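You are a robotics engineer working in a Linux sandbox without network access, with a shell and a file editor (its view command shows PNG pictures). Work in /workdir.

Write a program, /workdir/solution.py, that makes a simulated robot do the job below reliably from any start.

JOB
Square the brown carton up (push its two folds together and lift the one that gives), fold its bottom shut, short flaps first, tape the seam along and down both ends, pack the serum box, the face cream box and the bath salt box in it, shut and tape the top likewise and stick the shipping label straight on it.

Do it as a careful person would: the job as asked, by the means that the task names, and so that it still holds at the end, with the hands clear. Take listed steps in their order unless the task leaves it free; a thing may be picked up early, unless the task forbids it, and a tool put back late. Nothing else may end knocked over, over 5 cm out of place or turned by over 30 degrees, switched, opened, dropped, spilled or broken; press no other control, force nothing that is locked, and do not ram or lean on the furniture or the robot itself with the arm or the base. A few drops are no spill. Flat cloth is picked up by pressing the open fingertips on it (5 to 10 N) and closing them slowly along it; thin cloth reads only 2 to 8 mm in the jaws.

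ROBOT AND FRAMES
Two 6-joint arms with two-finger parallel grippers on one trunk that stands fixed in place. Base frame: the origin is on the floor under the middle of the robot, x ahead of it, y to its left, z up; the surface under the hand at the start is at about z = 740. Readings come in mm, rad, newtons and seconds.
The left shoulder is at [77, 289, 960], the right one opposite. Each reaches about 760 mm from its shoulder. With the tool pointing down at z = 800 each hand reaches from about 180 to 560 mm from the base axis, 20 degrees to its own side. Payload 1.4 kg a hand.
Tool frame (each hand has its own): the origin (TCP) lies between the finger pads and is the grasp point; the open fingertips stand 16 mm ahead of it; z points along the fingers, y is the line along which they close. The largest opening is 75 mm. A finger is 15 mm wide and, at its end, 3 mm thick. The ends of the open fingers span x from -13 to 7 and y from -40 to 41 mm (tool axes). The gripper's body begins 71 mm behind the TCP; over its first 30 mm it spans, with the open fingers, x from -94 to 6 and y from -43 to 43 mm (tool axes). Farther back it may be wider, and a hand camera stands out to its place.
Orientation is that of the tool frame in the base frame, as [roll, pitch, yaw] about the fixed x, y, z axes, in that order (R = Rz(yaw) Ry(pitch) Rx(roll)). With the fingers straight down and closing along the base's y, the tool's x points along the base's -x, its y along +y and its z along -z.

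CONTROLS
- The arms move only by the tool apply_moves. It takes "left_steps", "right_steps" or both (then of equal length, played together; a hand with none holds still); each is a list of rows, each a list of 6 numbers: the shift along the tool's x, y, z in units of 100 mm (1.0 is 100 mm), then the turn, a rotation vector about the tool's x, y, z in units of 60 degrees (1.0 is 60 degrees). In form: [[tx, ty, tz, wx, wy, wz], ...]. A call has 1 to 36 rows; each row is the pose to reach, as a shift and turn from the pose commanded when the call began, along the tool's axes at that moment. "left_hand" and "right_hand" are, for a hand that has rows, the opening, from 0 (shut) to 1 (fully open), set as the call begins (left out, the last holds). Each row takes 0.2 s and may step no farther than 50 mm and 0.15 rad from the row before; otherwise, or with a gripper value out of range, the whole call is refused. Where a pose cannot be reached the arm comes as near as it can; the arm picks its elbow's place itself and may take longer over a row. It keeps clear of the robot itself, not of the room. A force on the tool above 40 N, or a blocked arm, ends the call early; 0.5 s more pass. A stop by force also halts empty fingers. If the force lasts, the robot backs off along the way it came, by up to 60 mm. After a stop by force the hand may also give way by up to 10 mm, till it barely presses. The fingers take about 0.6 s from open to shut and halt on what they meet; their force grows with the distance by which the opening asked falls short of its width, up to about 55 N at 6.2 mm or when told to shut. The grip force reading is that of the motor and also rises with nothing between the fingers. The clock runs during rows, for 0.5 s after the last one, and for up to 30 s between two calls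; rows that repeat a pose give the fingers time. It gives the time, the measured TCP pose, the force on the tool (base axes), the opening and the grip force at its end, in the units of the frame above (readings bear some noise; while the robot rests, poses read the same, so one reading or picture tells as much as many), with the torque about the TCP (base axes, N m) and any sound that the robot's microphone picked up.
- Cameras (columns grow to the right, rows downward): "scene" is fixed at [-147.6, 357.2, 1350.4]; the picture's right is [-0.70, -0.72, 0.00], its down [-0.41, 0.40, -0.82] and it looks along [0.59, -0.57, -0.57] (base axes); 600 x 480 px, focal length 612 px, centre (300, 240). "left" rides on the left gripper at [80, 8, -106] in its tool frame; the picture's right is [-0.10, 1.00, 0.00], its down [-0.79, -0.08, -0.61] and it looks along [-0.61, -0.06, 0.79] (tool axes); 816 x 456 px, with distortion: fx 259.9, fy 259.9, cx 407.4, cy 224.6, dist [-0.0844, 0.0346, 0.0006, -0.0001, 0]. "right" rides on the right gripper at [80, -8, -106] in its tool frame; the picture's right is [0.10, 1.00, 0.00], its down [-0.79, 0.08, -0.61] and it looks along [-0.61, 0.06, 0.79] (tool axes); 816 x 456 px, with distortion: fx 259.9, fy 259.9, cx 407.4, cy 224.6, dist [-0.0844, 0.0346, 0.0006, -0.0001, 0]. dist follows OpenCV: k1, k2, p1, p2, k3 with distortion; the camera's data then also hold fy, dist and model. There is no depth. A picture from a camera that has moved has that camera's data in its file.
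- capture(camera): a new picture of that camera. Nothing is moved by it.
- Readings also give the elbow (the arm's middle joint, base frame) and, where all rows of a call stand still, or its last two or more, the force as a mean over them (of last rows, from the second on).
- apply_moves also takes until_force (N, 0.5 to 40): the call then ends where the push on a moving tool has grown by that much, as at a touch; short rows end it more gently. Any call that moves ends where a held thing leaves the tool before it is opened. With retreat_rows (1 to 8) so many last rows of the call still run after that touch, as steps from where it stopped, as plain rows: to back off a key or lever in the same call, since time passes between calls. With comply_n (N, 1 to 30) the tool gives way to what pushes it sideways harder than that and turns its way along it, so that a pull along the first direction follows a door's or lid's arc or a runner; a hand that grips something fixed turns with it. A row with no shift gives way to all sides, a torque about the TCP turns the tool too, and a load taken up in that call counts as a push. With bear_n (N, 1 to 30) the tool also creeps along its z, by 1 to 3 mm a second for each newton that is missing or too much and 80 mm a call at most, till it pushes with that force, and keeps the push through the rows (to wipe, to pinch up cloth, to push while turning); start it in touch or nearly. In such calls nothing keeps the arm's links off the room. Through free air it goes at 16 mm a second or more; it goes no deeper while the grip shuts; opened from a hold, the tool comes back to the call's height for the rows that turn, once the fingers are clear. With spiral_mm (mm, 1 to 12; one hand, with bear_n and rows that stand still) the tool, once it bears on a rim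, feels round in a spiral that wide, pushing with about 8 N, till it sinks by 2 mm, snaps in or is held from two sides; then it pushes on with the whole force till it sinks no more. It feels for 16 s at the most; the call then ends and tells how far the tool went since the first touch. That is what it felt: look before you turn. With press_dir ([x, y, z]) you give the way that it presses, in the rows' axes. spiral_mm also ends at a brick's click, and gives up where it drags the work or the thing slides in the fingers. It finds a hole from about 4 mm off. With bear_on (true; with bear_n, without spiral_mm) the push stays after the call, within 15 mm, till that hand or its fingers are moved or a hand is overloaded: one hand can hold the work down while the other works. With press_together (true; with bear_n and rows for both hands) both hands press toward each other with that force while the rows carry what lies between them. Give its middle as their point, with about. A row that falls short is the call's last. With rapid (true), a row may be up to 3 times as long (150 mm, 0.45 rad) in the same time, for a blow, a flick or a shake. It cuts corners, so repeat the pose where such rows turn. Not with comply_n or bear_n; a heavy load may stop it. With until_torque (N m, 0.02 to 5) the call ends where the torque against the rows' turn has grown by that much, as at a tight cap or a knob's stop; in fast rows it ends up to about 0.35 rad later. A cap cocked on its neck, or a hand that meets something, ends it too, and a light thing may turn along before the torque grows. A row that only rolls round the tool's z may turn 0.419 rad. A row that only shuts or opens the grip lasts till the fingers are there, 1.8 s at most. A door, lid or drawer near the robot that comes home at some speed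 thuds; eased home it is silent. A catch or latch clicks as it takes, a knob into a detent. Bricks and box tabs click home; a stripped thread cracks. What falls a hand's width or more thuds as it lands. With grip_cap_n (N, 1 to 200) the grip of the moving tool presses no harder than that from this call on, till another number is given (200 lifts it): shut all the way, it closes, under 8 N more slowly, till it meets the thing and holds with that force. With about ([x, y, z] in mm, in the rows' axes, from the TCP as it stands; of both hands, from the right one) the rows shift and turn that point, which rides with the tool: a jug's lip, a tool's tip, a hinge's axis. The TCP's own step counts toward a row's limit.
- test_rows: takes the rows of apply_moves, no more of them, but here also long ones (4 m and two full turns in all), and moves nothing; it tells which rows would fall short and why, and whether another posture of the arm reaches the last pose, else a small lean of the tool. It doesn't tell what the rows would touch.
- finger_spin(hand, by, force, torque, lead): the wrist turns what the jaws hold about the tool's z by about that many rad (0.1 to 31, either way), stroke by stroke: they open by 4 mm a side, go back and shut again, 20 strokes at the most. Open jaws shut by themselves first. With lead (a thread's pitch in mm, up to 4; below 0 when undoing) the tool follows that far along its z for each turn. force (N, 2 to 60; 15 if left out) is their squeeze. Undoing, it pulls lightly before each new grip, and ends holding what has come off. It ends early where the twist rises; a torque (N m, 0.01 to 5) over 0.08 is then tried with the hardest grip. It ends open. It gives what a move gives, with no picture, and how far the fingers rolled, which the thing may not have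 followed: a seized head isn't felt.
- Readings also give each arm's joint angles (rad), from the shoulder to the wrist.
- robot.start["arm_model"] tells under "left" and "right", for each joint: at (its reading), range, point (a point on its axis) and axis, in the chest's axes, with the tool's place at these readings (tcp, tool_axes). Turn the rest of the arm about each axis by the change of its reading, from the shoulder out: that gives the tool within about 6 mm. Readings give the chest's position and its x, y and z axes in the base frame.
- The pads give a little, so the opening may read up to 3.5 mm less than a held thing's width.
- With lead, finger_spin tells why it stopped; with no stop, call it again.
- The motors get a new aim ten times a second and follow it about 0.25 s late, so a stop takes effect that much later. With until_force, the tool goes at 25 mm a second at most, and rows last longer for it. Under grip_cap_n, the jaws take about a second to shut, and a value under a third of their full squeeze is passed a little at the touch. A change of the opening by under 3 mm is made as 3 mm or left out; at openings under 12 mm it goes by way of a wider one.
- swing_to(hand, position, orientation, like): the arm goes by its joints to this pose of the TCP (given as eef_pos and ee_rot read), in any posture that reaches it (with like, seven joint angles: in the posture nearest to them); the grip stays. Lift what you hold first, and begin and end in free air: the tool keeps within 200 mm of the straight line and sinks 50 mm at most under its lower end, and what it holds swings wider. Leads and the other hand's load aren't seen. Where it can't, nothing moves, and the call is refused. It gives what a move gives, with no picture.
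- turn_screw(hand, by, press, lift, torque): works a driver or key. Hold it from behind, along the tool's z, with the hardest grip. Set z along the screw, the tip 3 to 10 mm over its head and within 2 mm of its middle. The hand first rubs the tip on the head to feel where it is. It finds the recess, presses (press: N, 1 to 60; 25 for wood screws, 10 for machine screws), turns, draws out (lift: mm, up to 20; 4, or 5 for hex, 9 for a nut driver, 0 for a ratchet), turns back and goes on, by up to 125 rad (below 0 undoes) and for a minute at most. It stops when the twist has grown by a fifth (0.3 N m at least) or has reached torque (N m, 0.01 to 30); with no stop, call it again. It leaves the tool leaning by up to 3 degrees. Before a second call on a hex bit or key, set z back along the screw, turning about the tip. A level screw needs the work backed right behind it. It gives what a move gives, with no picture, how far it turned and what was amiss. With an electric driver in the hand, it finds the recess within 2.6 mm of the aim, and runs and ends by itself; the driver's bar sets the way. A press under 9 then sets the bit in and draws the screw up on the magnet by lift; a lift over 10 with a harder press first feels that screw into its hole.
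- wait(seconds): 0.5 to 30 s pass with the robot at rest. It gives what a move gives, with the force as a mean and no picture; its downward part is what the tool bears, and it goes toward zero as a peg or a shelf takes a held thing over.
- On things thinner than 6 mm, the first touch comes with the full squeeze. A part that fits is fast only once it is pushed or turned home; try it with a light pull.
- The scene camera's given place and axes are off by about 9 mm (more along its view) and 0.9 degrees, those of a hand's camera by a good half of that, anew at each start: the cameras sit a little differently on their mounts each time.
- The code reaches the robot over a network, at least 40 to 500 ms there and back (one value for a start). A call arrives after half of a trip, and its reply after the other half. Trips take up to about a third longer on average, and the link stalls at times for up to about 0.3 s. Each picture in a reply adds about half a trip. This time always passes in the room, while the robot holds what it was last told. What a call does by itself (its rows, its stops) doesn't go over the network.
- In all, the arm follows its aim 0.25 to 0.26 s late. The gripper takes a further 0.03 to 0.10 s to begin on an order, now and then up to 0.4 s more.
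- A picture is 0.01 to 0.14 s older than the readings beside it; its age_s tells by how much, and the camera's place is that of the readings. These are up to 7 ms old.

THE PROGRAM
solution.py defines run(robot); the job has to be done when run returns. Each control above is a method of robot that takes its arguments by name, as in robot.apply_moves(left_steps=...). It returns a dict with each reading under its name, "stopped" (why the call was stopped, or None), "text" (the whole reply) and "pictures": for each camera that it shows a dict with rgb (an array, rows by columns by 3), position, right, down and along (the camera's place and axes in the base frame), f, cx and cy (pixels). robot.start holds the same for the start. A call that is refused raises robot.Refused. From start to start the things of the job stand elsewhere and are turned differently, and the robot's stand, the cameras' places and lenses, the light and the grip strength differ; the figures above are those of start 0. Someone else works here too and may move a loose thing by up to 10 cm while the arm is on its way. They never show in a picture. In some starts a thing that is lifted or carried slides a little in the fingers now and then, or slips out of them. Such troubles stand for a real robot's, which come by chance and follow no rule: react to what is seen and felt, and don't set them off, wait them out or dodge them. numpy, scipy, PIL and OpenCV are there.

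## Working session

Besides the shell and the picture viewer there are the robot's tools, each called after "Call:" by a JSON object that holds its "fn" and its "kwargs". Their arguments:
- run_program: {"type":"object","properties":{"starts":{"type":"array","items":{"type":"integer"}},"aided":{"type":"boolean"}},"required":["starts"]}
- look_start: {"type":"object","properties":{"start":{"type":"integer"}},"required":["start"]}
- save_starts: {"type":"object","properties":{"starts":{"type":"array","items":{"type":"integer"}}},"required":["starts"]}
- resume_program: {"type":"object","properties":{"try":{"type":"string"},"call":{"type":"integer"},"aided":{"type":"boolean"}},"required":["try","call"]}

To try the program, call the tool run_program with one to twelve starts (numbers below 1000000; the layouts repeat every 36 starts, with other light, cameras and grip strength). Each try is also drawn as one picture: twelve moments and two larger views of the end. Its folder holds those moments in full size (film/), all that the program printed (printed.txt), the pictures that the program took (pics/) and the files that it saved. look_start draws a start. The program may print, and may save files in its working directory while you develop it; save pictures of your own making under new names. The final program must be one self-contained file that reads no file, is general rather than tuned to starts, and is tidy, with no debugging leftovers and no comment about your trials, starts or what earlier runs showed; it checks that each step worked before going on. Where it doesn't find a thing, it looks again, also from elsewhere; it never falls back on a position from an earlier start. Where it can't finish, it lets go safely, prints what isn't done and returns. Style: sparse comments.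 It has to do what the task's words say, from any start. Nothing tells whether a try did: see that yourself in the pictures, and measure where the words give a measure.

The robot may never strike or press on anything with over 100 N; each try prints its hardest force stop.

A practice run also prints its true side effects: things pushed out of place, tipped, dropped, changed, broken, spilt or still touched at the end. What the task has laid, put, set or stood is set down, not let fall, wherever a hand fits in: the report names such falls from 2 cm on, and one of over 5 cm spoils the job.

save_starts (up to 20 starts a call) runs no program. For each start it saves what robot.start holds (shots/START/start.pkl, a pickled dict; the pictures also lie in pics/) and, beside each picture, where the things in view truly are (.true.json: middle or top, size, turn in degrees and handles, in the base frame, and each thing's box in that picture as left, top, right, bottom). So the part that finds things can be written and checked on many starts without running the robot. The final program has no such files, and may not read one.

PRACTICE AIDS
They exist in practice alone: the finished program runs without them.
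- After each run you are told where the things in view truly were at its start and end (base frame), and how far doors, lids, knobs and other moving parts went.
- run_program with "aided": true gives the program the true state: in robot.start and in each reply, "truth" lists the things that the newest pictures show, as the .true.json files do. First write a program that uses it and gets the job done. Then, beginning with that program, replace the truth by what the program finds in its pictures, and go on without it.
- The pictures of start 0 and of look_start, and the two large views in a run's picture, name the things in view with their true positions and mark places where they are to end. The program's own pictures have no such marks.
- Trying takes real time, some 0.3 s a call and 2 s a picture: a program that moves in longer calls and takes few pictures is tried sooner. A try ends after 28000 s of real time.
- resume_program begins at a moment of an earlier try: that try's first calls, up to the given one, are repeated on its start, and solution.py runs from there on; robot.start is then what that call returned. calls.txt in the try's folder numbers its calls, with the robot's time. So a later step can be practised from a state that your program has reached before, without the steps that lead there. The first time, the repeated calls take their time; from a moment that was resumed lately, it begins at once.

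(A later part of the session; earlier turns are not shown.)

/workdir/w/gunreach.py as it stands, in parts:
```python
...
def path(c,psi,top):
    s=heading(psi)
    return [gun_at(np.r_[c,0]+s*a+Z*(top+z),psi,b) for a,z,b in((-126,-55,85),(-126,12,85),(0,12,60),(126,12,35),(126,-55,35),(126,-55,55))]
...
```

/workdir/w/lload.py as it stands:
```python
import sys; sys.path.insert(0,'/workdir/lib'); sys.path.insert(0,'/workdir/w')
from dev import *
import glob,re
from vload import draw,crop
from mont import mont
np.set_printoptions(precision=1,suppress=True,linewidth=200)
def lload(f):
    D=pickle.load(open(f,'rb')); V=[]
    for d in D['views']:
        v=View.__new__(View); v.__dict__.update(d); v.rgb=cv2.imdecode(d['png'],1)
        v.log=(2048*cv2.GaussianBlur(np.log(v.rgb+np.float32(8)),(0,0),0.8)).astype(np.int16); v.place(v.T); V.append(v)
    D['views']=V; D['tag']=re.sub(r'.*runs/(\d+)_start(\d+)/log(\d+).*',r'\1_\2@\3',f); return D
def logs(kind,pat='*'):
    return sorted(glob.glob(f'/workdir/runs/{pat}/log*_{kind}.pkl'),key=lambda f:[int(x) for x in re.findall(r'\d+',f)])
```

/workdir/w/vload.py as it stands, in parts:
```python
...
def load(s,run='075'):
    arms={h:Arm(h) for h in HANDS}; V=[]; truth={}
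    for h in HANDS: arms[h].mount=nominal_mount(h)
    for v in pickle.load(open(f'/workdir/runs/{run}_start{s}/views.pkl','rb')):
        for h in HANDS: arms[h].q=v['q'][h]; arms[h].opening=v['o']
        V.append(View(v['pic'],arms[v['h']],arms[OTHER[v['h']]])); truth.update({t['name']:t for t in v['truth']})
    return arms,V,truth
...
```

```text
truly, at the start (base frame, mm): brown carton middle [573.0, -269.0, 742.0], turned -117.0 degrees; serum box middle [420.0, 46.0, 759.0], turned 167.0 degrees; brown carton inside top [534.0, -249.0, 818.0], turned -117.0 degrees; face cream box middle [557.0, 139.0, 760.0], turned -95.0 degrees; bath salt box middle [538.0, -18.0, 756.0], turned -118.0 degrees; shipping label middle [670.0, -7.0, 815.0], turned -94.0 degrees; brown carton back bottom flap middle [426.0, -362.0, 751.0], turned to 0.0 degrees (shut 90.0, open 0.0); brown carton front bottom flap middle [494.0, -229.0, 742.0], turned to 0.0 degrees (shut 90.0, open 0.0); brown carton left bottom flap middle [514.0, -199.0, 748.0], turned to 0.0 degrees (shut 90.0, open 0.0); brown carton right bottom flap middle [413.0, -395.0, 744.0], turned to -0.0 degrees (shut 90.0, open 0.0); brown carton back wall middle [505.0, -403.0, 751.0], turned to 178.0 degrees (shut 90.0, open 0.0); brown carton left wall middle [589.0, -238.0, 748.0], turned to 2.0 degrees (shut 90.0, open 0.0); brown carton right wall middle [489.0, -434.0, 744.0], turned to 2.0 degrees (shut 90.0, open 0.0); brown carton back top flap middle [584.0, -443.0, 751.0], turned to 0.0 degrees (shut 90.0, open 0.0); brown carton front top flap middle [652.0, -310.0, 742.0], turned to 0.0 degrees (shut 90.0, open 0.0); brown carton left top flap middle [665.0, -277.0, 748.0], turned to 0.0 degrees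 (shut 90.0, open 0.0)
truly, at the end (base frame, mm): brown carton middle [545.0, -154.0, 792.0], turned -46.0 degrees; shipping label middle [520.0, -183.0, 845.0], turned -137.0 degrees; brown carton back top flap middle [465.0, -237.0, 843.0], turned to 90.4 degrees (shut 90.0, open 0.0); brown carton back wall middle [437.0, -264.0, 792.0], turned to 92.1 degrees (shut 90.0, open 0.0); brown carton left top flap middle [441.0, -154.0, 834.0], turned to 97.0 degrees (shut 90.0, open 0.0); brown carton right top flap middle [541.0, -263.0, 835.0], turned to 96.4 degrees (shut 90.0, open 0.0); brown carton front top flap middle [517.0, -180.0, 843.0], turned to 90.5 degrees (shut 90.0, open 0.0); brown carton left wall middle [414.0, -128.0, 792.0], turned to 87.9 degrees (shut 90.0, open 0.0); brown carton right wall middle [568.0, -290.0, 792.0], turned to 87.9 degrees (shut 90.0, open 0.0); red tape gun middle [566.0, -621.0, 769.0], turned -9.0 degrees
truly, parts that move: brown carton back bottom flap turns from 90 (shut) to 0 (open) degrees: 0 at the start, -28.6 to 90.3 on the way, 90 at the end; brown carton front bottom flap turns from 90 (shut) to 0 (open) degrees: 0 at the start, -13.6 to 90.3 on the way, 90 at the end; brown carton left bottom flap turns from 90 (shut) to 0 (open) degrees: 0 at the start, 0 to 162.3 on the way, 89.7 at the end; brown carton right bottom flap turns from 90 (shut) to 0 (open) degrees: -0 at the start, -0 to 158.7 on the way, 89.7 at the end; brown carton back wall turns from 90 (shut) to 0 (open) degrees: 178 at the start, 45 to 178 on the way, 92.1 at the end; brown carton left wall turns from 90 (shut) to 0 (open) degrees: 2 at the start, 2 to 135 on the way, 87.9 at the end; brown carton right wall turns from 90 (shut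) to 0 (open) degrees: 2 at the start, 2 to 135 on the way, 87.9 at the end; brown carton back top flap turns from 90 (shut) to 0 (open) degrees: 0 at the start, -13.8 to 90.5 on the way, 90.4 at the end
done

start 160: the program ran to its end; ended at 887 s after 412 calls; force stops 0; side effects: none; picture: runs/114_start160/film.png
truly, at the start (base frame, mm): serum box middle [422.0, 135.0, 759.0], turned 107.0 degrees; brown carton inside top [526.0, -199.0, 818.0], turned -106.0 degrees; face cream box middle [530.0, 133.0, 760.0], turned -96.0 degrees; bath salt box middle [482.0, 1.0, 756.0], turned -113.0 degrees; shipping label middle [681.0, 45.0, 815.0], turned -99.0 degrees; brown carton back bottom flap middle [443.0, -331.0, 751.0], turned to 0.0 degrees (shut 90.0, open 0.0); brown carton front bottom flap middle [483.0, -187.0, 742.0], turned to 0.0 degrees (shut 90.0, open 0.0); brown carton right bottom flap middle [437.0, -366.0, 744.0], turned to -0.0 degrees (shut 90.0, open 0.0); brown carton left bottom flap middle [496.0, -154.0, 748.0], turned to 0.0 degrees (shut 90.0, open 0.0); brown carton back wall middle [529.0, -355.0, 751.0], turned to 178.0 degrees (shut 90.0, open 0.0); brown carton right wall middle [519.0, -389.0, 744.0], turned to 2.0 degrees (shut 90.0, open 0.0); brown carton left wall middle [578.0, -177.0, 748.0], turned to 2.0 degrees (shut 90.0, open 0.0); brown carton back top flap middle [614.0, -379.0, 751.0], turned to 0.0 degrees (shut 90.0, open 0.0); brown carton right top flap middle [601.0, -412.0, 744.0], turned to -0.0 degrees (shut 90.0, open 0.0); brown carton front top flap middle [654.0, -234.0, 742.0], turned to 0.0 degrees (shut 90.0, open 0.0); brown carton left top flap middle [660.0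, -200.0, 748.0], turned to 0.0 degrees (shut 90.0, open 0.0)
truly, at the end (base frame, mm): brown carton middle [544.0, -192.0, 792.0], turned -48.0 degrees; shipping label middle [517.0, -220.0, 845.0], turned -137.0 degrees; brown carton back top flap middle [460.0, -271.0, 843.0], turned to 90.2 degrees (shut 90.0, open 0.0); brown carton back wall middle [431.0, -297.0, 792.0], turned to 91.3 degrees (shut 90.0, open 0.0); brown carton left top flap middle [439.0, -189.0, 839.0], turned to 90.0 degrees (shut 90.0, open 0.0); brown carton right top flap middle [536.0, -299.0, 839.0], turned to 90.0 degrees (shut 90.0, open 0.0); brown carton front top flap middle [515.0, -217.0, 843.0], turned to 90.3 degrees (shut 90.0, open 0.0); brown carton left wall middle [413.0, -161.0, 792.0], turned to 88.7 degrees (shut 90.0, open 0.0); brown carton right wall middle [562.0, -327.0, 792.0], turned to 88.7 degrees (shut 90.0, open 0.0); red tape gun middle [522.0, -570.0, 769.0], turned 14.0 degrees
truly, parts that move: brown carton back bottom flap turns from 90 (shut) to 0 (open) degrees: 0 at the start, -20.6 to 90.3 on the way, 90 at the end; brown carton front bottom flap turns from 90 (shut) to 0 (open) degrees: 0 at the start, -13.1 to 90.4 on the way, 90 at the end; brown carton right bottom flap turns from 90 (shut) to 0 (open) degrees: -0 at the start, -0 to 164.6 on the way, 89.7 at the end; brown carton left bottom flap turns from 90 (shut) to 0 (open) degrees: 0 at the start, 0 to 159.4 on the way, 89.7 at the end; brown carton back wall turns from 90 (shut) to 0 (open) degrees: 178 at the start, 45 to 178 on the way, 91.3 at the end; brown carton right wall turns from 90 (shut) to 0 (open) degrees: 2 at the start, 2 to 135 on the way, 88.7 at the end; brown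 carton left wall turns from 90 (shut) to 0 (open) degrees: 2 at the start, 2 to 135 on the way, 88.7 at the end; brown carton back top flap turns from 90 (shut) to 0 (open) degrees: 0 at the start, -13.9 to 90.3 on the way, 90.2 at the end
starting over: the serum box has moved
done

start 161: the program ran to its end; ended at 934 s after 406 calls; force stops 0; side effects: none; picture: runs/114_start161/film.png
truly, at the start (base frame, mm): brown carton middle [457.0, -237.0, 742.0], turned -59.0 degrees; serum box middle [391.0, 189.0, 759.0], turned 104.0 degrees; brown carton inside top [419.0, -260.0, 818.0], turned -59.0 degrees; face cream box middle [471.0, 187.0, 760.0], turned -85.0 degrees; bath salt box middle [507.0, 77.0, 756.0], turned 80.0 degrees; shipping label middle [635.0, 59.0, 815.0], turned -66.0 degrees; brown carton left bottom flap middle [366.0, -251.0, 748.0], turned to 0.0 degrees (shut 90.0, open 0.0); brown carton front bottom flap middle [381.0, -283.0, 742.0], turned to 0.0 degrees (shut 90.0, open 0.0); brown carton left wall middle [439.0, -207.0, 748.0], turned to 2.0 degrees (shut 90.0, open 0.0); brown carton left top flap middle [511.0, -163.0, 748.0], turned to 0.0 degrees (shut 90.0, open 0.0); brown carton front top flap middle [533.0, -191.0, 742.0], turned to 0.0 degrees (shut 90.0, open 0.0); brown carton back bottom flap middle [458.0, -412.0, 751.0], turned to 0.0 degrees (shut 90.0, open 0.0); brown carton back wall middle [534.0, -366.0, 751.0], turned to 178.0 degrees (shut 90.0, open 0.0); brown carton right bottom flap middle [480.0, -440.0, 744.0], turned to -0.0 degrees (shut 90.0, open 0.0); brown carton right wall middle [552.0, -396.0, 744.0], turned to 2.0 degrees (shut 90.0, open 0.0); brown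 carton back top flap middle [610.0, -320.0, 751.0], turned to 0.0 degrees (shut 90.0, open 0.0)
truly, at the end (base frame, mm): brown carton middle [533.0, -153.0, 792.0], turned -46.0 degrees; shipping label middle [510.0, -183.0, 845.0], turned -136.0 degrees; brown carton back top flap middle [455.0, -238.0, 843.0], turned to 90.2 degrees (shut 90.0, open 0.0); brown carton back wall middle [428.0, -264.0, 792.0], turned to 92.5 degrees (shut 90.0, open 0.0); brown carton left top flap middle [430.0, -155.0, 839.0], turned to 90.0 degrees (shut 90.0, open 0.0); brown carton right top flap middle [531.0, -263.0, 839.0], turned to 90.0 degrees (shut 90.0, open 0.0); brown carton front top flap middle [506.0, -179.0, 843.0], turned to 90.3 degrees (shut 90.0, open 0.0); brown carton left wall middle [402.0, -128.0, 792.0], turned to 87.5 degrees (shut 90.0, open 0.0); brown carton right wall middle [558.0, -289.0, 792.0], turned to 87.5 degrees (shut 90.0, open 0.0); red tape gun middle [506.0, -594.0, 769.0], turned 29.0 degrees
truly, parts that move: brown carton left bottom flap turns from 90 (shut) to 0 (open) degrees: 0 at the start, 0 to 165 on the way, 89.7 at the end; brown carton front bottom flap turns from 90 (shut) to 0 (open) degrees: 0 at the start, -12.8 to 90.4 on the way, 90 at the end; brown carton left wall turns from 90 (shut) to 0 (open) degrees: 2 at the start, 2 to 135 on the way, 87.5 at the end; brown carton left top flap turns from 90 (shut) to 0 (open) degrees: 0 at the start, -14.3 to 158.7 on the way, 90 at the end; brown carton front top flap turns from 90 (shut) to 0 (open) degrees: 0 at the start, -20.9 to 90.3 on the way, 90.3 at the end; brown carton back bottom flap turns from 90 (shut) to 0 (open) degrees: 0 at the start, -29.7 to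 90.3 on the way, 90 at the end; brown carton back wall turns from 90 (shut) to 0 (open) degrees: 178 at the start, 45 to 178 on the way, 92.5 at the end; brown carton right bottom flap turns from 90 (shut) to 0 (open) degrees: -0 at the start, -0.1 to 160.3 on the way, 89.7 at the end
done

start 162: the program ran to its end; ended at 976 s after 416 calls; force stops 0; side effects: none; picture: runs/114_start162/film.png
truly, at the start (base frame, mm): brown carton middle [492.0, -74.0, 742.0], turned -69.0 degrees; serum box middle [344.0, 216.0, 759.0], turned -114.0 degrees; brown carton inside top [451.0, -90.0, 818.0], turned -69.0 degrees; face cream box middle [461.0, 242.0, 760.0], turned -82.0 degrees; bath salt box middle [464.0, 124.0, 756.0], turned 49.0 degrees; shipping label middle [641.0, 137.0, 815.0], turned -73.0 degrees; brown carton left bottom flap middle [400.0, -72.0, 748.0], turned to 0.0 degrees (shut 90.0, open 0.0); brown carton front bottom flap middle [409.0, -106.0, 742.0], turned to 0.0 degrees (shut 90.0, open 0.0); brown carton back bottom flap middle [463.0, -246.0, 751.0], turned to 0.0 degrees (shut 90.0, open 0.0); brown carton left wall middle [479.0, -41.0, 748.0], turned to 2.0 degrees (shut 90.0, open 0.0); brown carton back wall middle [546.0, -214.0, 751.0], turned to 178.0 degrees (shut 90.0, open 0.0); brown carton left top flap middle [559.0, -11.0, 748.0], turned to 0.0 degrees (shut 90.0, open 0.0); brown carton front top flap middle [575.0, -42.0, 742.0], turned to 0.0 degrees (shut 90.0, open 0.0); brown carton back top flap middle [629.0, -182.0, 751.0], turned to 0.0 degrees (shut 90.0, open 0.0); label feeder middle [666.0, 144.0, 777.0], turned -73.0 degrees
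truly, at the end (base frame, mm): brown carton middle [541.0, -188.0, 792.0], turned -47.0 degrees; shipping label middle [518.0, -224.0, 845.0], turned -138.0 degrees; brown carton back top flap middle [459.0, -270.0, 843.0], turned to 90.4 degrees (shut 90.0, open 0.0); brown carton back wall middle [431.0, -295.0, 792.0], turned to 92.1 degrees (shut 90.0, open 0.0); brown carton left top flap middle [437.0, -186.0, 836.0], turned to 94.7 degrees (shut 90.0, open 0.0); brown carton right top flap middle [535.0, -297.0, 836.0], turned to 95.0 degrees (shut 90.0, open 0.0); brown carton front top flap middle [513.0, -213.0, 843.0], turned to 90.4 degrees (shut 90.0, open 0.0); brown carton left wall middle [410.0, -159.0, 792.0], turned to 87.9 degrees (shut 90.0, open 0.0); red tape gun middle [497.0, -484.0, 769.0], turned 12.0 degrees; brown carton right wall middle [562.0, -324.0, 792.0], turned to 87.9 degrees (shut 90.0, open 0.0)
truly, parts that move: brown carton left bottom flap turns from 90 (shut) to 0 (open) degrees: 0 at the start, 0 to 160.7 on the way, 89.7 at the end; brown carton front bottom flap turns from 90 (shut) to 0 (open) degrees: 0 at the start, -15.1 to 90.5 on the way, 90 at the end; brown carton back bottom flap turns from 90 (shut) to 0 (open) degrees: 0 at the start, -21.5 to 90.5 on the way, 90 at the end; brown carton left wall turns from 90 (shut) to 0 (open) degrees: 2 at the start, 2 to 135 on the way, 87.9 at the end; brown carton back wall turns from 90 (shut) to 0 (open) degrees: 178 at the start, 45 to 178 on the way, 92.1 at the end; brown carton left top flap turns from 90 (shut) to 0 (open) degrees: 0 at the start, -14.6 to 160.2 on the way, 94.7 at the end; brown carton front top flap turns from 90 (shut) to 0 (open) degrees: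 0 at the start, -18.8 to 90.4 on the way, 90.4 at the end; brown carton back top flap turns from 90 (shut) to 0 (open) degrees: 0 at the start, -13.6 to 90.5 on the way, 90.4 at the end
done

start 163: the program ran to its end; ended at 849 s after 386 calls; force stops 0; side effects: none; picture: runs/114_start163/film.png
truly, at the start (base frame, mm): brown carton middle [385.0, -148.0, 742.0], turned -75.0 degrees; serum box middle [257.0, 189.0, 759.0], turned 96.0 degrees; brown carton inside top [342.0, -159.0, 818.0], turned -75.0 degrees; face cream box middle [382.0, 232.0, 760.0], turned -85.0 degrees; bath salt box middle [360.0, 64.0, 756.0], turned 33.0 degrees; shipping label middle [539.0, 130.0, 815.0], turned -88.0 degrees; brown carton left bottom flap middle [294.0, -136.0, 748.0], turned to 0.0 degrees (shut 90.0, open 0.0); brown carton front bottom flap middle [299.0, -171.0, 742.0], turned to 0.0 degrees (shut 90.0, open 0.0); brown carton left wall middle [375.0, -114.0, 748.0], turned to 2.0 degrees (shut 90.0, open 0.0); brown carton left top flap middle [457.0, -91.0, 748.0], turned to 0.0 degrees (shut 90.0, open 0.0); brown carton front top flap middle [470.0, -124.0, 742.0], turned to 0.0 degrees (shut 90.0, open 0.0); brown carton back bottom flap middle [339.0, -316.0, 751.0], turned to 0.0 degrees (shut 90.0, open 0.0); brown carton back wall middle [424.0, -292.0, 751.0], turned to 178.0 degrees (shut 90.0, open 0.0); brown carton back top flap middle [510.0, -269.0, 751.0], turned to 0.0 degrees (shut 90.0, open 0.0); red tape gun middle [435.0, -466.0, 769.0], turned 4.0 degrees; label feeder middle [565.0, 131.0, 777.0], turned -88.0 degrees
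truly, at the end (base frame, mm): brown carton middle [541.0, -175.0, 792.0], turned -49.0 degrees; shipping label middle [514.0, -203.0, 845.0], turned -139.0 degrees; brown carton back top flap middle [457.0, -254.0, 843.0], turned to 90.2 degrees (shut 90.0, open 0.0); brown carton back wall middle [428.0, -279.0, 792.0], turned to 91.6 degrees (shut 90.0, open 0.0); red tape gun middle [426.0, -464.0, 769.0], turned 2.0 degrees; brown carton right top flap middle [532.0, -283.0, 839.0], turned to 89.9 degrees (shut 90.0, open 0.0); brown carton left top flap middle [437.0, -171.0, 839.0], turned to 89.9 degrees (shut 90.0, open 0.0); brown carton front top flap middle [513.0, -200.0, 843.0], turned to 90.2 degrees (shut 90.0, open 0.0); brown carton left wall middle [411.0, -143.0, 792.0], turned to 88.4 degrees (shut 90.0, open 0.0); brown carton right wall middle [558.0, -312.0, 792.0], turned to 88.4 degrees (shut 90.0, open 0.0); pink pyjama shorts middle [621.0, 384.0, 781.0], its own corners (two of the hem, then the upper outer ends) [[577.0, 399.0, 745.0], [585.0, 288.0, 746.0], [698.0, 284.0, 745.0], [720.0, 413.0, 747.0]], the middle of its top edge [649.0, 318.0, 745.0], 17% lying open; washing basket middle [625.0, 364.0, 780.0], turned -90.0 degrees; label feeder middle [565.0, 131.0, 777.0], turned -88.0 degrees; face oil bottle middle [600.0, 605.0, 777.0], turned -90.0 degrees
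truly, parts that move: brown carton left bottom flap turns from 90 (shut) to 0 (open) degrees: 0 at the start, 0 to 160.5 on the way, 89.7 at the end; brown carton front bottom flap turns from 90 (shut) to 0 (open) degrees: 0 at the start, -12.4 to 90.3 on the way, 90 at the end; brown carton left wall turns from 90 (shut) to 0 (open) degrees: 2 at the start, 2 to 135 on the way, 88.4 at the end; brown carton left top flap turns from 90 (shut) to 0 (open) degrees: 0 at the start, -15 to 160.1 on the way, 89.9 at the end; brown carton front top flap turns from 90 (shut) to 0 (open) degrees: 0 at the start, -16.9 to 90.3 on the way, 90.2 at the end; brown carton back bottom flap turns from 90 (shut) to 0 (open) degrees: 0 at the start, -30.2 to 90.3 on the way, 90 at the end; brown carton back wall turns from 90 (shut) to 0 (open) degrees: 178 at the start, 45 to 178 on the way, 91.6 at the end; brown carton back top flap turns from 90 (shut) to 0 (open) degrees: 0 at the start, -12 to 90.3 on the way, 90.2 at the end
done

start 164: the program ran to its end; ended at 944 s after 440 calls; force stops 0; side effects: none; picture: runs/114_start164/film.png
truly, at the start (base frame, mm): brown carton middle [462.0, -226.0, 742.0], turned -109.0 degrees; serum box middle [363.0, 21.0, 759.0], turned 68.0 degrees; brown carton inside top [420.0, -211.0, 818.0], turned -109.0 degrees; face cream box middle [456.0, 87.0, 760.0], turned -86.0 degrees; bath salt box middle [475.0, -19.0, 756.0], turned -138.0 degrees; shipping label middle [623.0, -16.0, 815.0], turned -88.0 degrees; brown carton back bottom flap middle [330.0, -339.0, 751.0], turned to 0.0 degrees (shut 90.0, open 0.0); brown carton right bottom flap middle [322.0, -374.0, 744.0], turned to -0.0 degrees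 (shut 90.0, open 0.0); brown carton front bottom flap middle [378.0, -197.0, 742.0], turned to 0.0 degrees (shut 90.0, open 0.0); brown carton left bottom flap middle [393.0, -165.0, 748.0], turned to 0.0 degrees (shut 90.0, open 0.0); brown carton back wall middle [414.0, -368.0, 751.0], turned to 178.0 degrees (shut 90.0, open 0.0); brown carton left wall middle [473.0, -192.0, 748.0], turned to 2.0 degrees (shut 90.0, open 0.0); brown carton back top flap middle [498.0, -396.0, 751.0], turned to 0.0 degrees (shut 90.0, open 0.0); brown carton front top flap middle [546.0, -254.0, 742.0], turned to 0.0 degrees (shut 90.0, open 0.0); brown carton left top flap middle [554.0, -219.0, 748.0], turned to 0.0 degrees (shut 90.0, open 0.0)
truly, at the end (base frame, mm): brown carton middle [548.0, -164.0, 792.0], turned -44.0 degrees; shipping label middle [525.0, -196.0, 845.0], turned -134.0 degrees; brown carton back top flap middle [472.0, -252.0, 843.0], turned to 90.2 degrees (shut 90.0, open 0.0); brown carton back wall middle [446.0, -280.0, 792.0], turned to 92.4 degrees (shut 90.0, open 0.0); brown carton left top flap middle [444.0, -170.0, 839.0], turned to 90.0 degrees (shut 90.0, open 0.0); brown carton right top flap middle [549.0, -274.0, 839.0], turned to 90.0 degrees (shut 90.0, open 0.0); brown carton front top flap middle [521.0, -192.0, 843.0], turned to 90.3 degrees (shut 90.0, open 0.0); brown carton left wall middle [416.0, -145.0, 792.0], turned to 87.6 degrees (shut 90.0, open 0.0); brown carton right wall middle [578.0, -299.0, 792.0], turned to 87.6 degrees (shut 90.0, open 0.0); red tape gun middle [527.0, -637.0, 769.0], turned -4.0 degrees
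truly, parts that move: brown carton back bottom flap turns from 90 (shut) to 0 (open) degrees: 0 at the start, -17.2 to 90.5 on the way, 90 at the end; brown carton right bottom flap turns from 90 (shut) to 0 (open) degrees: -0 at the start, -0 to 163.6 on the way, 89.9 at the end; brown carton front bottom flap turns from 90 (shut) to 0 (open) degrees: 0 at the start, -12.8 to 90.5 on the way, 90 at the end; brown carton left bottom flap turns from 90 (shut) to 0 (open) degrees: 0 at the start, -0.1 to 165.6 on the way, 89.7 at the end; brown carton back wall turns from 90 (shut) to 0 (open) degrees: 178 at the start, 45 to 178 on the way, 92.4 at the end; brown carton left wall turns from 90 (shut) to 0 (open) degrees: 2 at the start, 2 to 135 on the way, 87.6 at the end; brown carton back top flap turns from 90 (shut) to 0 (open) degrees: 0 at the start, -12.3 to 90.3 on the way, 90.2 at the end; brown carton front top flap turns from 90 (shut) to 0 (open) degrees: 0 at the start, -21.6 to 90.3 on the way, 90.3 at the end
done

start 165: the program ran to its end; ended at 1171 s after 465 calls; force stops 1, the hardest at 40 N; side effects: none; picture: runs/114_start165/film.png
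truly, at the start (base frame, mm): brown carton middle [528.0, -193.0, 742.0], turned -85.0 degrees; serum box middle [367.0, 139.0, 759.0], turned -28.0 degrees; brown carton inside top [484.0, -196.0, 818.0], turned -85.0 degrees; face cream box middle [512.0, 186.0, 760.0], turned -84.0 degrees; bath salt box middle [497.0, 49.0, 756.0], turned -63.0 degrees; shipping label middle [633.0, 83.0, 815.0], turned -77.0 degrees; brown carton left bottom flap middle [441.0, -165.0, 748.0], turned to 0.0 degrees (shut 90.0, open 0.0); brown carton front bottom flap middle [439.0, -200.0, 742.0], turned to 0.0 degrees (shut 90.0, open 0.0); brown carton left wall middle [525.0, -158.0, 748.0], turned to 2.0 degrees (shut 90.0, open 0.0); brown carton back bottom flap middle [452.0, -349.0, 751.0], turned to 0.0 degrees (shut 90.0, open 0.0); brown carton back wall middle [540.0, -342.0, 751.0], turned to 178.0 degrees (shut 90.0, open 0.0); brown carton left top flap middle [610.0, -151.0, 748.0], turned to 0.0 degrees (shut 90.0, open 0.0); brown carton front top flap middle [617.0, -186.0, 742.0], turned to 0.0 degrees (shut 90.0, open 0.0); brown carton back top flap middle [629.0, -335.0, 751.0], turned to 0.0 degrees (shut 90.0, open 0.0)
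truly, at the end (base frame, mm): brown carton middle [553.0, -186.0, 792.0], turned -45.0 degrees; shipping label middle [531.0, -216.0, 845.0], turned -135.0 degrees; brown carton back top flap middle [475.0, -272.0, 843.0], turned to 90.3 degrees (shut 90.0, open 0.0); brown carton back wall middle [448.0, -299.0, 792.0], turned to 92.3 degrees (shut 90.0, open 0.0); brown carton left top flap middle [449.0, -189.0, 837.0], turned to 92.9 degrees (shut 90.0, open 0.0); brown carton front top flap middle [526.0, -213.0, 843.0], turned to 90.3 degrees (shut 90.0, open 0.0); brown carton left wall middle [421.0, -163.0, 792.0], turned to 87.7 degrees (shut 90.0, open 0.0); brown carton right wall middle [579.0, -322.0, 792.0], turned to 87.7 degrees (shut 90.0, open 0.0); red tape gun middle [480.0, -603.0, 769.0], turned -11.0 degrees
truly, parts that move: brown carton left bottom flap turns from 90 (shut) to 0 (open) degrees: 0 at the start, 0 to 161.3 on the way, 89.7 at the end; brown carton front bottom flap turns from 90 (shut) to 0 (open) degrees: 0 at the start, -13.8 to 90.4 on the way, 90 at the end; brown carton left wall turns from 90 (shut) to 0 (open) degrees: 2 at the start, 2 to 135 on the way, 87.7 at the end; brown carton back bottom flap turns from 90 (shut) to 0 (open) degrees: 0 at the start, -27.3 to 90.3 on the way, 90 at the end; brown carton back wall turns from 90 (shut) to 0 (open) degrees: 178 at the start, 45 to 178 on the way, 92.3 at the end; brown carton left top flap turns from 90 (shut) to 0 (open) degrees: 0 at the start, -14.3 to 163.1 on the way, 92.9 at the end; brown carton front top flap turns from 90 (shut) to 0 (open) degrees: 0 at the start, -20.6 to 90.4 on the way, 90.3 at the end; brown carton back top flap turns from 90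 (shut) to 0 (open) degrees: 0 at the start, -12.1 to 90.4 on the way, 90.3 at the end
breaking off: stopped in row 13 (left hand): the force on the tool passed its limit at 40 N (the readings are from after the stop); the commanded pose is now the measured one
breaking off: the tape does not take
done

start 166: the program ran to its end; ended at 938 s after 424 calls; force stops 0; side effects: none; picture: runs/114_start166/film.png
truly, at the start (base frame, mm): brown carton middle [469.0, -142.0, 742.0], turned -54.0 degrees; serum box middle [394.0, 192.0, 759.0], turned -93.0 degrees; brown carton inside top [433.0, -168.0, 818.0], turned -54.0 degrees; face cream box middle [477.0, 242.0, 760.0], turned -99.0 degrees; bath salt box middle [469.0, 122.0, 756.0], turned -96.0 degrees; shipping label middle [635.0, 152.0, 815.0], turned -85.0 degrees; brown carton left bottom flap middle [380.0, -163.0, 748.0], turned to 0.0 degrees (shut 90.0, open 0.0); brown carton front bottom flap middle [397.0, -194.0, 742.0], turned to 0.0 degrees (shut 90.0, open 0.0); brown carton left wall middle [449.0, -114.0, 748.0], turned to 2.0 degrees (shut 90.0, open 0.0); brown carton left top flap middle [518.0, -64.0, 748.0], turned to 0.0 degrees (shut 90.0, open 0.0); brown carton back bottom flap middle [484.0, -316.0, 751.0], turned to 0.0 degrees (shut 90.0, open 0.0); brown carton front top flap middle [541.0, -91.0, 742.0], turned to 0.0 degrees (shut 90.0, open 0.0); brown carton back wall middle [556.0, -264.0, 751.0], turned to 178.0 degrees (shut 90.0, open 0.0); brown carton back top flap middle [629.0, -213.0, 751.0], turned to 0.0 degrees (shut 90.0, open 0.0)
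truly, at the end (base frame, mm): brown carton middle [541.0, -184.0, 792.0], turned -45.0 degrees; shipping label middle [516.0, -213.0, 845.0], turned -136.0 degrees; brown carton back top flap middle [464.0, -270.0, 843.0], turned to 90.2 degrees (shut 90.0, open 0.0); brown carton back wall middle [436.0, -296.0, 792.0], turned to 92.5 degrees (shut 90.0, open 0.0); brown carton left top flap middle [438.0, -187.0, 839.0], turned to 89.9 degrees (shut 90.0, open 0.0); brown carton right top flap middle [540.0, -294.0, 839.0], turned to 89.9 degrees (shut 90.0, open 0.0); brown carton front top flap middle [514.0, -211.0, 843.0], turned to 90.2 degrees (shut 90.0, open 0.0); brown carton left wall middle [410.0, -161.0, 792.0], turned to 87.5 degrees (shut 90.0, open 0.0); brown carton right wall middle [567.0, -320.0, 792.0], turned to 87.5 degrees (shut 90.0, open 0.0); red tape gun middle [522.0, -567.0, 769.0], turned -6.0 degrees
truly, parts that move: brown carton left bottom flap turns from 90 (shut) to 0 (open) degrees: 0 at the start, 0 to 160.9 on the way, 89.7 at the end; brown carton front bottom flap turns from 90 (shut) to 0 (open) degrees: 0 at the start, -11.8 to 90.3 on the way, 90 at the end; brown carton left wall turns from 90 (shut) to 0 (open) degrees: 2 at the start, 2 to 135 on the way, 87.5 at the end; brown carton left top flap turns from 90 (shut) to 0 (open) degrees: 0 at the start, -13.9 to 157.4 on the way, 89.9 at the end; brown carton back bottom flap turns from 90 (shut) to 0 (open) degrees: 0 at the start, -23.5 to 90.3 on the way, 90 at the end; brown carton front top flap turns from 90 (shut) to 0 (open) degrees: 0 at the start, -17.4 to 90.2 on the way, 90.2 at the end; brown carton back wall turns from 90 (shut) to 0 (open) degrees: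 178 at the start, 45 to 178 on the way, 92.5 at the end; brown carton back top flap turns from 90 (shut) to 0 (open) degrees: 0 at the start, -13 to 90.3 on the way, 90.2 at the end
done

start 167: the program ran to its end; ended at 891 s after 421 calls; force stops 0; side effects: none; picture: runs/114_start167/film.png
truly, at the start (base frame, mm): brown carton middle [335.0, -254.0, 742.0], turned -57.0 degrees; serum box middle [238.0, 44.0, 759.0], turned -89.0 degrees; brown carton inside top [298.0, -278.0, 818.0], turned -57.0 degrees; face cream box middle [399.0, 90.0, 760.0], turned -87.0 degrees; bath salt box middle [406.0, -37.0, 756.0], turned 45.0 degrees; shipping label middle [530.0, -1.0, 815.0], turned -69.0 degrees; brown carton left wall middle [316.0, -225.0, 748.0], turned to 2.0 degrees (shut 90.0, open 0.0); brown carton left bottom flap middle [245.0, -271.0, 748.0], turned to 0.0 degrees (shut 90.0, open 0.0); brown carton front bottom flap middle [260.0, -302.0, 742.0], turned to 0.0 degrees (shut 90.0, open 0.0); brown carton left top flap middle [387.0, -179.0, 748.0], turned to 0.0 degrees (shut 90.0, open 0.0); brown carton front top flap middle [410.0, -206.0, 742.0], turned to 0.0 degrees (shut 90.0, open 0.0); brown carton back wall middle [416.0, -380.0, 751.0], turned to 178.0 degrees (shut 90.0, open 0.0); brown carton back bottom flap middle [341.0, -428.0, 751.0], turned to 0.0 degrees (shut 90.0, open 0.0); brown carton back top flap middle [491.0, -332.0, 751.0], turned to 0.0 degrees (shut 90.0, open 0.0); face oil bottle middle [600.0, 455.0, 777.0], turned -90.0 degrees; wrapped face soap middle [595.0, 540.0, 759.0], turned -90.0 degrees
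truly, at the end (base frame, mm): brown carton middle [532.0, -172.0, 792.0], turned -46.0 degrees; shipping label middle [509.0, -199.0, 845.0], turned -136.0 degrees; brown carton back top flap middle [453.0, -256.0, 843.0], turned to 90.4 degrees (shut 90.0, open 0.0); brown carton back wall middle [426.0, -283.0, 792.0], turned to 92.6 degrees (shut 90.0, open 0.0); brown carton left top flap middle [429.0, -173.0, 835.0], turned to 95.9 degrees (shut 90.0, open 0.0); brown carton right top flap middle [529.0, -282.0, 835.0], turned to 96.1 degrees (shut 90.0, open 0.0); brown carton front top flap middle [505.0, -198.0, 843.0], turned to 90.4 degrees (shut 90.0, open 0.0); brown carton left wall middle [402.0, -147.0, 792.0], turned to 87.4 degrees (shut 90.0, open 0.0); brown carton right wall middle [556.0, -308.0, 792.0], turned to 87.4 degrees (shut 90.0, open 0.0); face oil bottle middle [600.0, 455.0, 777.0], turned -90.0 degrees; wrapped face soap middle [595.0, 540.0, 759.0], turned -90.0 degrees; pink pyjama shorts middle [621.0, 234.0, 781.0], its own corners (two of the hem, then the upper outer ends) [[577.0, 249.0, 745.0], [585.0, 138.0, 746.0], [698.0, 134.0, 745.0], [720.0, 263.0, 747.0]], the middle of its top edge [649.0, 168.0, 745.0], 17% lying open; red tape gun middle [407.0, -702.0, 769.0], turned 2.0 degrees; washing basket middle [625.0, 214.0, 780.0], turned -90.0 degrees; balm stick middle [600.0, 620.0, 767.0], turned -90.0 degrees
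truly, parts that move: brown carton left wall turns from 90 (shut) to 0 (open) degrees: 2 at the start, 2 to 135 on the way, 87.4 at the end; brown carton left bottom flap turns from 90 (shut) to 0 (open) degrees: 0 at the start, 0 to 160.8 on the way, 89.7 at the end; brown carton front bottom flap turns from 90 (shut) to 0 (open) degrees: 0 at the start, -11.8 to 90.3 on the way, 90 at the end; brown carton left top flap turns from 90 (shut) to 0 (open) degrees: 0 at the start, -13.9 to 163.1 on the way, 95.9 at the end; brown carton front top flap turns from 90 (shut) to 0 (open) degrees: 0 at the start, -15.1 to 90.5 on the way, 90.4 at the end; brown carton back wall turns from 90 (shut) to 0 (open) degrees: 178 at the start, 45 to 178 on the way, 92.6 at the end; brown carton back bottom flap turns from 90 (shut) to 0 (open) degrees: 0 at the start, -34.1 to 90.3 on the way, 90 at the end; brown carton back top flap turns from 90 (shut) to 0 (open) degrees: 0 at the start, -12 to 90.5 on the way, 90.4 at the end
breaking off: the bath salt box is not in the hand
done
```

```bash
cd /workdir; cmp solution.py final.py && echo same; ls runs/114_start156 runs/114_start156/film | tr '\n' ' '; echo; ls runs/114_start156/pics | tr '\n' ' '; echo; cat w/t_unroll.py; cat w/mont.py; for s in 156 165 167; do cat runs/114_start$s/printed.txt; done
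```

```text
same
runs/114_start156: calls.txt film film.png pics printed.txt solution.py  runs/114_start156/film: 00_0s.png 01_27s.png 02_76s.png 03_146s.png 04_191s.png 05_238s.png 06_301s.png 07_377s.png 08_464s.png 09_615s.png 10_768s.png 11_921s.png 
000_left.json 000_left.png 000_right.json 000_right.png 000_scene.json 000_scene.png 002_left.json 002_left.png 003_right.json 003_right.png 006_left.json 006_left.png 007_right.json 007_right.png 009_left.json 009_left.png 010_right.json 010_right.png 013_left.json 013_left.png 014_right.json 014_right.png 018_left.json 018_left.png 019_right.json 019_right.png 021_left.json 021_left.png 022_right.json 022_right.png 025_left.json 025_left.png 026_right.json 026_right.png 028_left.json 028_left.png 029_right.json 029_right.png 032_left.json 032_left.png 033_right.json 033_right.png 036_right.json 036_right.png 047_right.json 047_right.png 051_left.json 051_left.png 052_right.json 052_right.png 061_left.json 061_left.png 062_right.json 062_right.png 064_left.json 064_left.png 065_right.json 065_right.png 068_left.json 068_left.png 069_right.json 069_right.png 090_left.json 090_left.png 091_right.json 091_right.png 094_right.json 094_right.png 106_left.json 106_left.png 107_right.json 107_right.png 110_left.json 110_left.png 111_right.json 111_right.png 122_left.json 122_left.png 123_right.json 123_right.png 125_left.json 125_left.png 126_right.json 126_right.png 135_left.json 135_left.png 136_right.json 136_right.png 139_left.json 139_left.png 150_left.json 150_left.png 151_right.json 151_right.png 153_left.json 153_left.png 165_left.json 165_left.png 166_right.json 166_right.png 168_right.json 168_right.png 174_left.json 174_left.png 177_left.json 177_left.png 198_left.json 198_left.png 199_right.json 199_right.png 201_right.json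 201_right.png 206_left.json 206_left.png 210_left.json 210_left.png 237_right.json 237_right.png 240_left.json 240_left.png 241_right.json 241_right.png 243_left.json 243_left.png 244_right.json 244_right.png 251_left.json 251_left.png 252_right.json 252_right.png 254_right.json 254_right.png 265_left.json 265_left.png 266_right.json 266_right.png 268_left.json 268_left.png 269_right.json 269_right.png 279_left.json 279_left.png 280_right.json 280_right.png 282_left.json 282_left.png 283_right.json 283_right.png 292_left.json 292_left.png 293_right.json 293_right.png 295_left.json 295_left.png 305_right.json 305_right.png 317_left.json 317_left.png 318_right.json 318_right.png 320_left.json 320_left.png 331_right.json 331_right.png 341_left.json 341_left.png 342_right.json 342_right.png 345_right.json 345_right.png 356_left.json 356_left.png 357_right.json 357_right.png 360_left.json 360_left.png 361_right.json 361_right.png 365_left.json 365_left.png 366_right.json 366_right.png 378_left.json 378_left.png 379_right.json 379_right.png 381_left.json 381_left.png 392_left.json 392_left.png 393_right.json 393_right.png 395_left.json 395_left.png 406_left.json 406_left.png 407_right.json 407_right.png 409_right.json 409_right.png 414_left.json 414_left.png 417_left.json 417_left.png 443_right.json 443_right.png 447_left.json 447_left.png 448_right.json 448_right.png 450_left.json 450_left.png 464_left.json 464_left.png 465_right.json 465_right.png 472_right.json 472_right.png 481_right.json 481_right.png 
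from lload import *
def unroll(v,c):
    ss,vs=np.arange(-215,215,.6),np.arange(-80,80,.6)
    u=np.clip(ss,-114,114); down=np.abs(ss)-np.abs(u)
    P=c.point(0,0,1)+u[None,:,None]*c.u-vs[:,None,None]*c.v-down[None,:,None]*Z
    im=pick_pixels(v.rgb,v.project(P))[...,::-1].copy(); im[~v.shows(P,c.model(c.state)[1])]//=4
    for d in (-164,-114,0,114,164): im[:10,int((d+215)/.6)]=255
    return cv2.convertScaleAbs(im,alpha=1.25)
if __name__=='__main__':
    ims=[];lab=[]
    for f in [f for p in sys.argv[1:] for f in (glob.glob('/workdir/runs/'+p) if 'pkl' in p else logs('tape',p))]:
        D=lload(f); c=Sealed(D['p'],D['carton'].rim)
        for v in D['views'][:2]: ims.append(unroll(v,c)[::2,::2].copy() if 'half' in os.environ else unroll(v,c)); lab.append(D['tag'][4:])
    mont(ims,4 if 'half' in os.environ else 2,'a.png',1.0,lab)
import sys, numpy as np, cv2
def mont(files, cols, out, scale=1.0, labels=None):
    ims=[cv2.imread(f) if isinstance(f,str) else f for f in files]
    ims=[cv2.resize(i,None,fx=scale,fy=scale,interpolation=cv2.INTER_AREA if scale<1 else cv2.INTER_CUBIC) for i in ims]
    h=max(i.shape[0] for i in ims); w=max(i.shape[1] for i in ims)
    rows=(len(ims)+cols-1)//cols
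    M=np.zeros((rows*h,cols*w,3),np.uint8)
    for k,i in enumerate(ims):
        r,c=divmod(k,cols); M[r*h:r*h+i.shape[0],c*w:c*w+i.shape[1]]=i
        if labels: cv2.putText(M,str(labels[k]),(c*w+4,r*h+18),0,0.6,(0,255,0),2)
    cv2.imwrite(out,M)
if __name__=='__main__':
    out=sys.argv[1]; cols=int(sys.argv[2]); sc=float(sys.argv[3]); fs=sys.argv[4:]
    mont(fs,cols,out,sc,[f.split('/')[-1].split('.')[0] for f in fs])
breaking off: the tape does not take
done
breaking off: stopped in row 13 (left hand): the force on the tool passed its limit at 40 N (the readings are from after the stop); the commanded pose is now the measured one
breaking off: the tape does not take
done
breaking off: the bath salt box is not in the hand
done
```

View /workdir/runs/114_start165/film.png

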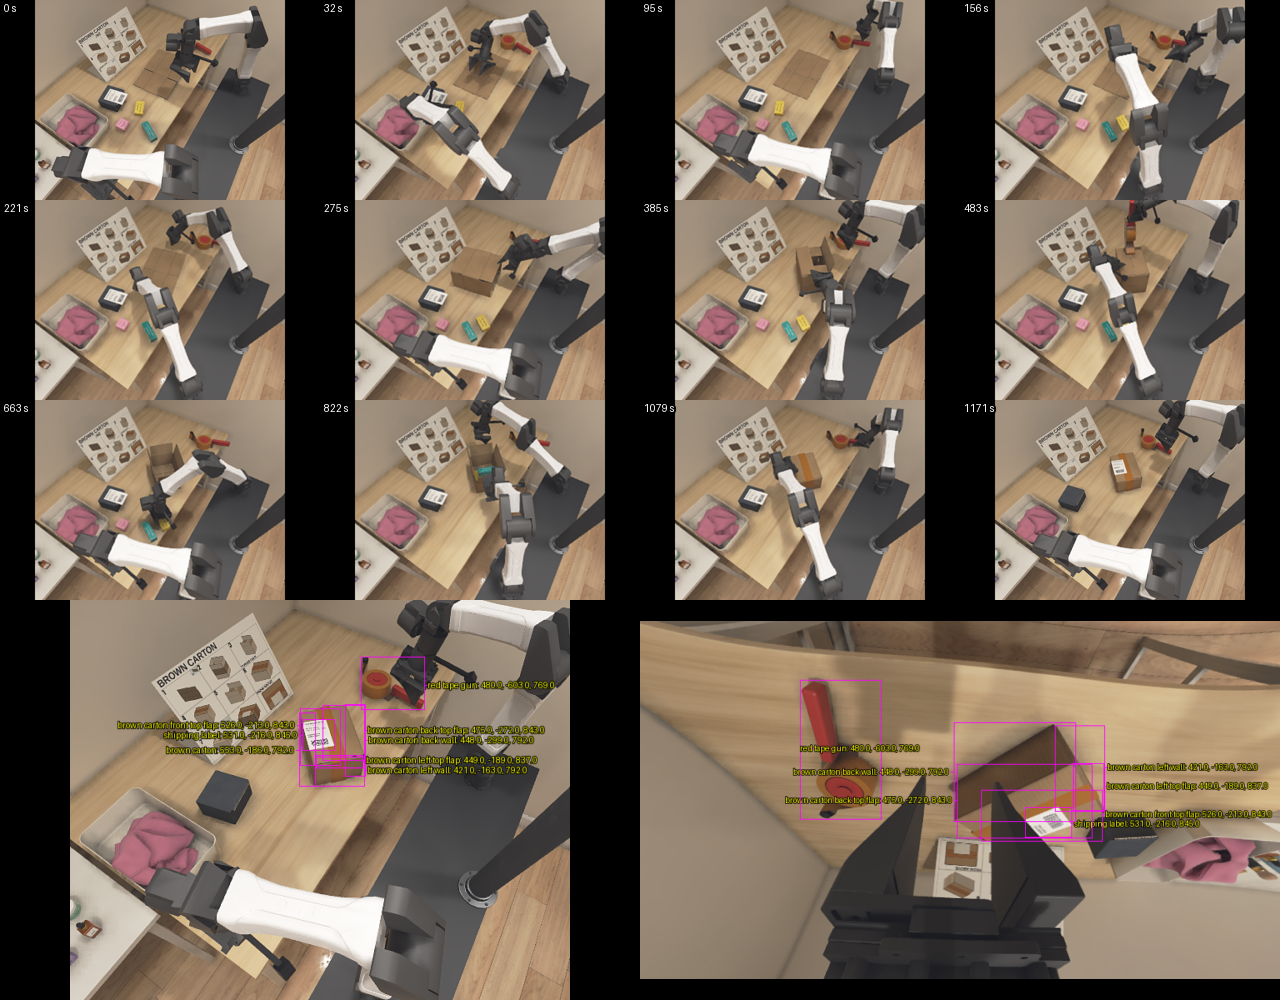

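```bash
cd /workdir; cat > w/t_verify.py <<'E'
import sys,glob,json,os,numpy as np,cv2
sys.path.insert(0,'/workdir/w')
from mont import mont
def pairs(d):
    n=sorted(int(os.path.basename(f)[:3]) for f in glob.glob(d+'/pics/*_left.png'))
    return [(k,f'{d}/pics/{k:03d}_left',f'{d}/pics/{k+1:03d}_right') for k in n if os.path.exists(f'{d}/pics/{k+1:03d}_right.png') and k>40]
if __name__=='__main__':
    d=f'/workdir/runs/{sys.argv[1]}'
    for k,l,r in pairs(d):
        a,b=(json.load(open(x+'.json')) for x in (l,r)); print(k,np.round(a['position']).tolist(),np.round(a['along'],1).tolist(),np.round(b['position']).tolist(),np.round(b['along'],1).tolist())
E
python w/t_verify.py 114_start156; grep -n -i -E "force|stop" runs/114_start165/calls.txt | head; sed -n 60,100p runs/114_start165/calls.txt | tr '\n' ';'
```

```text
51 [573.0, -11.0, 905.0] [-0.2, -0.7, -0.7] [455.0, -427.0, 912.0] [0.1, 0.7, -0.7]
61 [343.0, 4.0, 1161.0] [0.8, -0.5, -0.5] [206.0, -324.0, 1163.0] [0.9, -0.1, -0.4]
64 [409.0, -6.0, 854.0] [0.8, -0.4, -0.5] [433.0, -501.0, 865.0] [0.9, 0.1, -0.4]
68 [257.0, -57.0, 1158.0] [0.8, -0.5, -0.4] [269.0, -357.0, 1071.0] [0.2, 0.3, -0.9]
90 [352.0, 53.0, 1209.0] [0.1, 0.0, -1.0] [325.0, -284.0, 1230.0] [0.6, -0.3, -0.7]
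106 [325.0, -9.0, 1331.0] [0.0, -0.7, -0.7] [166.0, -239.0, 1257.0] [0.9, -0.2, -0.3]
110 [412.0, -16.0, 1011.0] [0.6, -0.8, 0.1] [308.0, -160.0, 1086.0] [0.7, -0.6, -0.3]
122 [326.0, -8.0, 1332.0] [0.1, -0.7, -0.7] [166.0, -238.0, 1258.0] [0.9, -0.2, -0.3]
125 [211.0, -118.0, 1025.0] [0.9, 0.1, -0.5] [481.0, -410.0, 1088.0] [0.6, 0.5, -0.6]
135 [291.0, 33.0, 1274.0] [0.6, -0.1, -0.8] [324.0, -274.0, 1363.0] [0.7, 0.5, -0.5]
150 [329.0, -13.0, 1326.0] [0.1, -0.7, -0.7] [171.0, -242.0, 1254.0] [0.9, -0.2, -0.4]
165 [303.0, 22.0, 1246.0] [0.8, -0.3, -0.5] [333.0, -272.0, 1332.0] [0.7, 0.5, -0.5]
198 [313.0, 2.0, 1181.0] [0.8, -0.3, -0.5] [500.0, -384.0, 1107.0] [0.5, 0.3, -0.8]
240 [307.0, -1.0, 1179.0] [0.8, -0.3, -0.5] [437.0, -515.0, 1246.0] [0.4, -0.0, -0.9]
243 [200.0, -125.0, 895.0] [1.0, -0.1, -0.2] [450.0, -396.0, 941.0] [0.7, 0.4, -0.7]
251 [315.0, -94.0, 1206.0] [0.7, -0.2, -0.6] [266.0, -266.0, 1116.0] [0.1, -0.2, -1.0]
265 [303.0, -126.0, 1226.0] [0.8, -0.1, -0.5] [297.0, -315.0, 1208.0] [0.2, -0.1, -1.0]
268 [396.0, -32.0, 980.0] [0.7, -0.7, -0.1] [331.0, -220.0, 1042.0] [0.7, -0.5, -0.5]
279 [304.0, -126.0, 1223.0] [0.8, -0.1, -0.5] [296.0, -315.0, 1207.0] [0.2, -0.1, -1.0]
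282 [482.0, -40.0, 967.0] [-0.4, -0.9, -0.2] [475.0, -426.0, 940.0] [0.6, 0.8, 0.1]
292 [393.0, 29.0, 1183.0] [0.1, -0.9, -0.5] [296.0, -316.0, 1207.0] [0.2, -0.1, -1.0]
317 [329.0, -9.0, 1186.0] [0.1, -0.8, -0.6] [328.0, -298.0, 1133.0] [0.1, 0.0, -1.0]
341 [356.0, -58.0, 1230.0] [0.1, -0.7, -0.7] [326.0, -295.0, 1133.0] [0.1, 0.0, -1.0]
356 [302.0, -130.0, 1220.0] [0.8, -0.1, -0.6] [234.0, -325.0, 1180.0] [0.1, -0.1, -1.0]
360 [218.0, -142.0, 953.0] [0.8, 0.1, -0.6] [558.0, -446.0, 1021.0] [0.5, 0.6, -0.6]
365 [304.0, -130.0, 1226.0] [0.8, -0.1, -0.5] [235.0, -327.0, 1178.0] [0.1, -0.1, -1.0]
378 [306.0, -133.0, 1218.0] [0.8, -0.1, -0.6] [236.0, -324.0, 1178.0] [0.1, -0.1, -1.0]
392 [399.0, 27.0, 1182.0] [-0.0, -0.9, -0.5] [318.0, -329.0, 1223.0] [0.8, 0.4, -0.5]
406 [336.0, -28.0, 1157.0] [0.8, -0.3, -0.5] [314.0, -242.0, 1110.0] [0.2, -0.2, -1.0]
447 [297.0, -88.0, 1095.0] [0.9, -0.2, -0.5] [498.0, -433.0, 1198.0] [0.5, -0.0, -0.9]
464 [383.0, -98.0, 1096.0] [0.1, -0.7, -0.7] [359.0, -286.0, 1173.0] [0.7, -0.1, -0.7]
60 168.0 s apply_moves;61 169.7 s apply_moves;62 173.2 s apply_moves;63 174.4 s swing_to;64 175.5 s swing_to;65 177.1 s apply_moves;66 178.8 s apply_moves;67 180.8 s apply_moves;68 187.2 s apply_moves;69 187.7 s capture;70 188.4 s capture;71 192.9 s apply_moves;72 193.4 s capture;73 194.2 s capture;74 199.0 s apply_moves;75 199.6 s capture;76 200.3 s capture;77 203.3 s apply_moves;78 206.4 s apply_moves;79 208.2 s apply_moves;80 210.2 s apply_moves;81 213.7 s apply_moves;82 214.2 s capture;83 215.0 s capture;84 221.4 s apply_moves;85 221.8 s capture;86 222.6 s capture;87 224.4 s apply_moves;88 226.2 s apply_moves;89 228.2 s apply_moves;90 230.0 s apply_moves;91 233.5 s apply_moves;92 238.5 s apply_moves;93 241.1 s apply_moves;94 244.4 s apply_moves;95 247.0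 s apply_moves;96 249.2 s apply_moves;97 251.4 s apply_moves;98 261.5 s wait;99 264.4 s apply_moves;100 266.0 s apply_moves;
```

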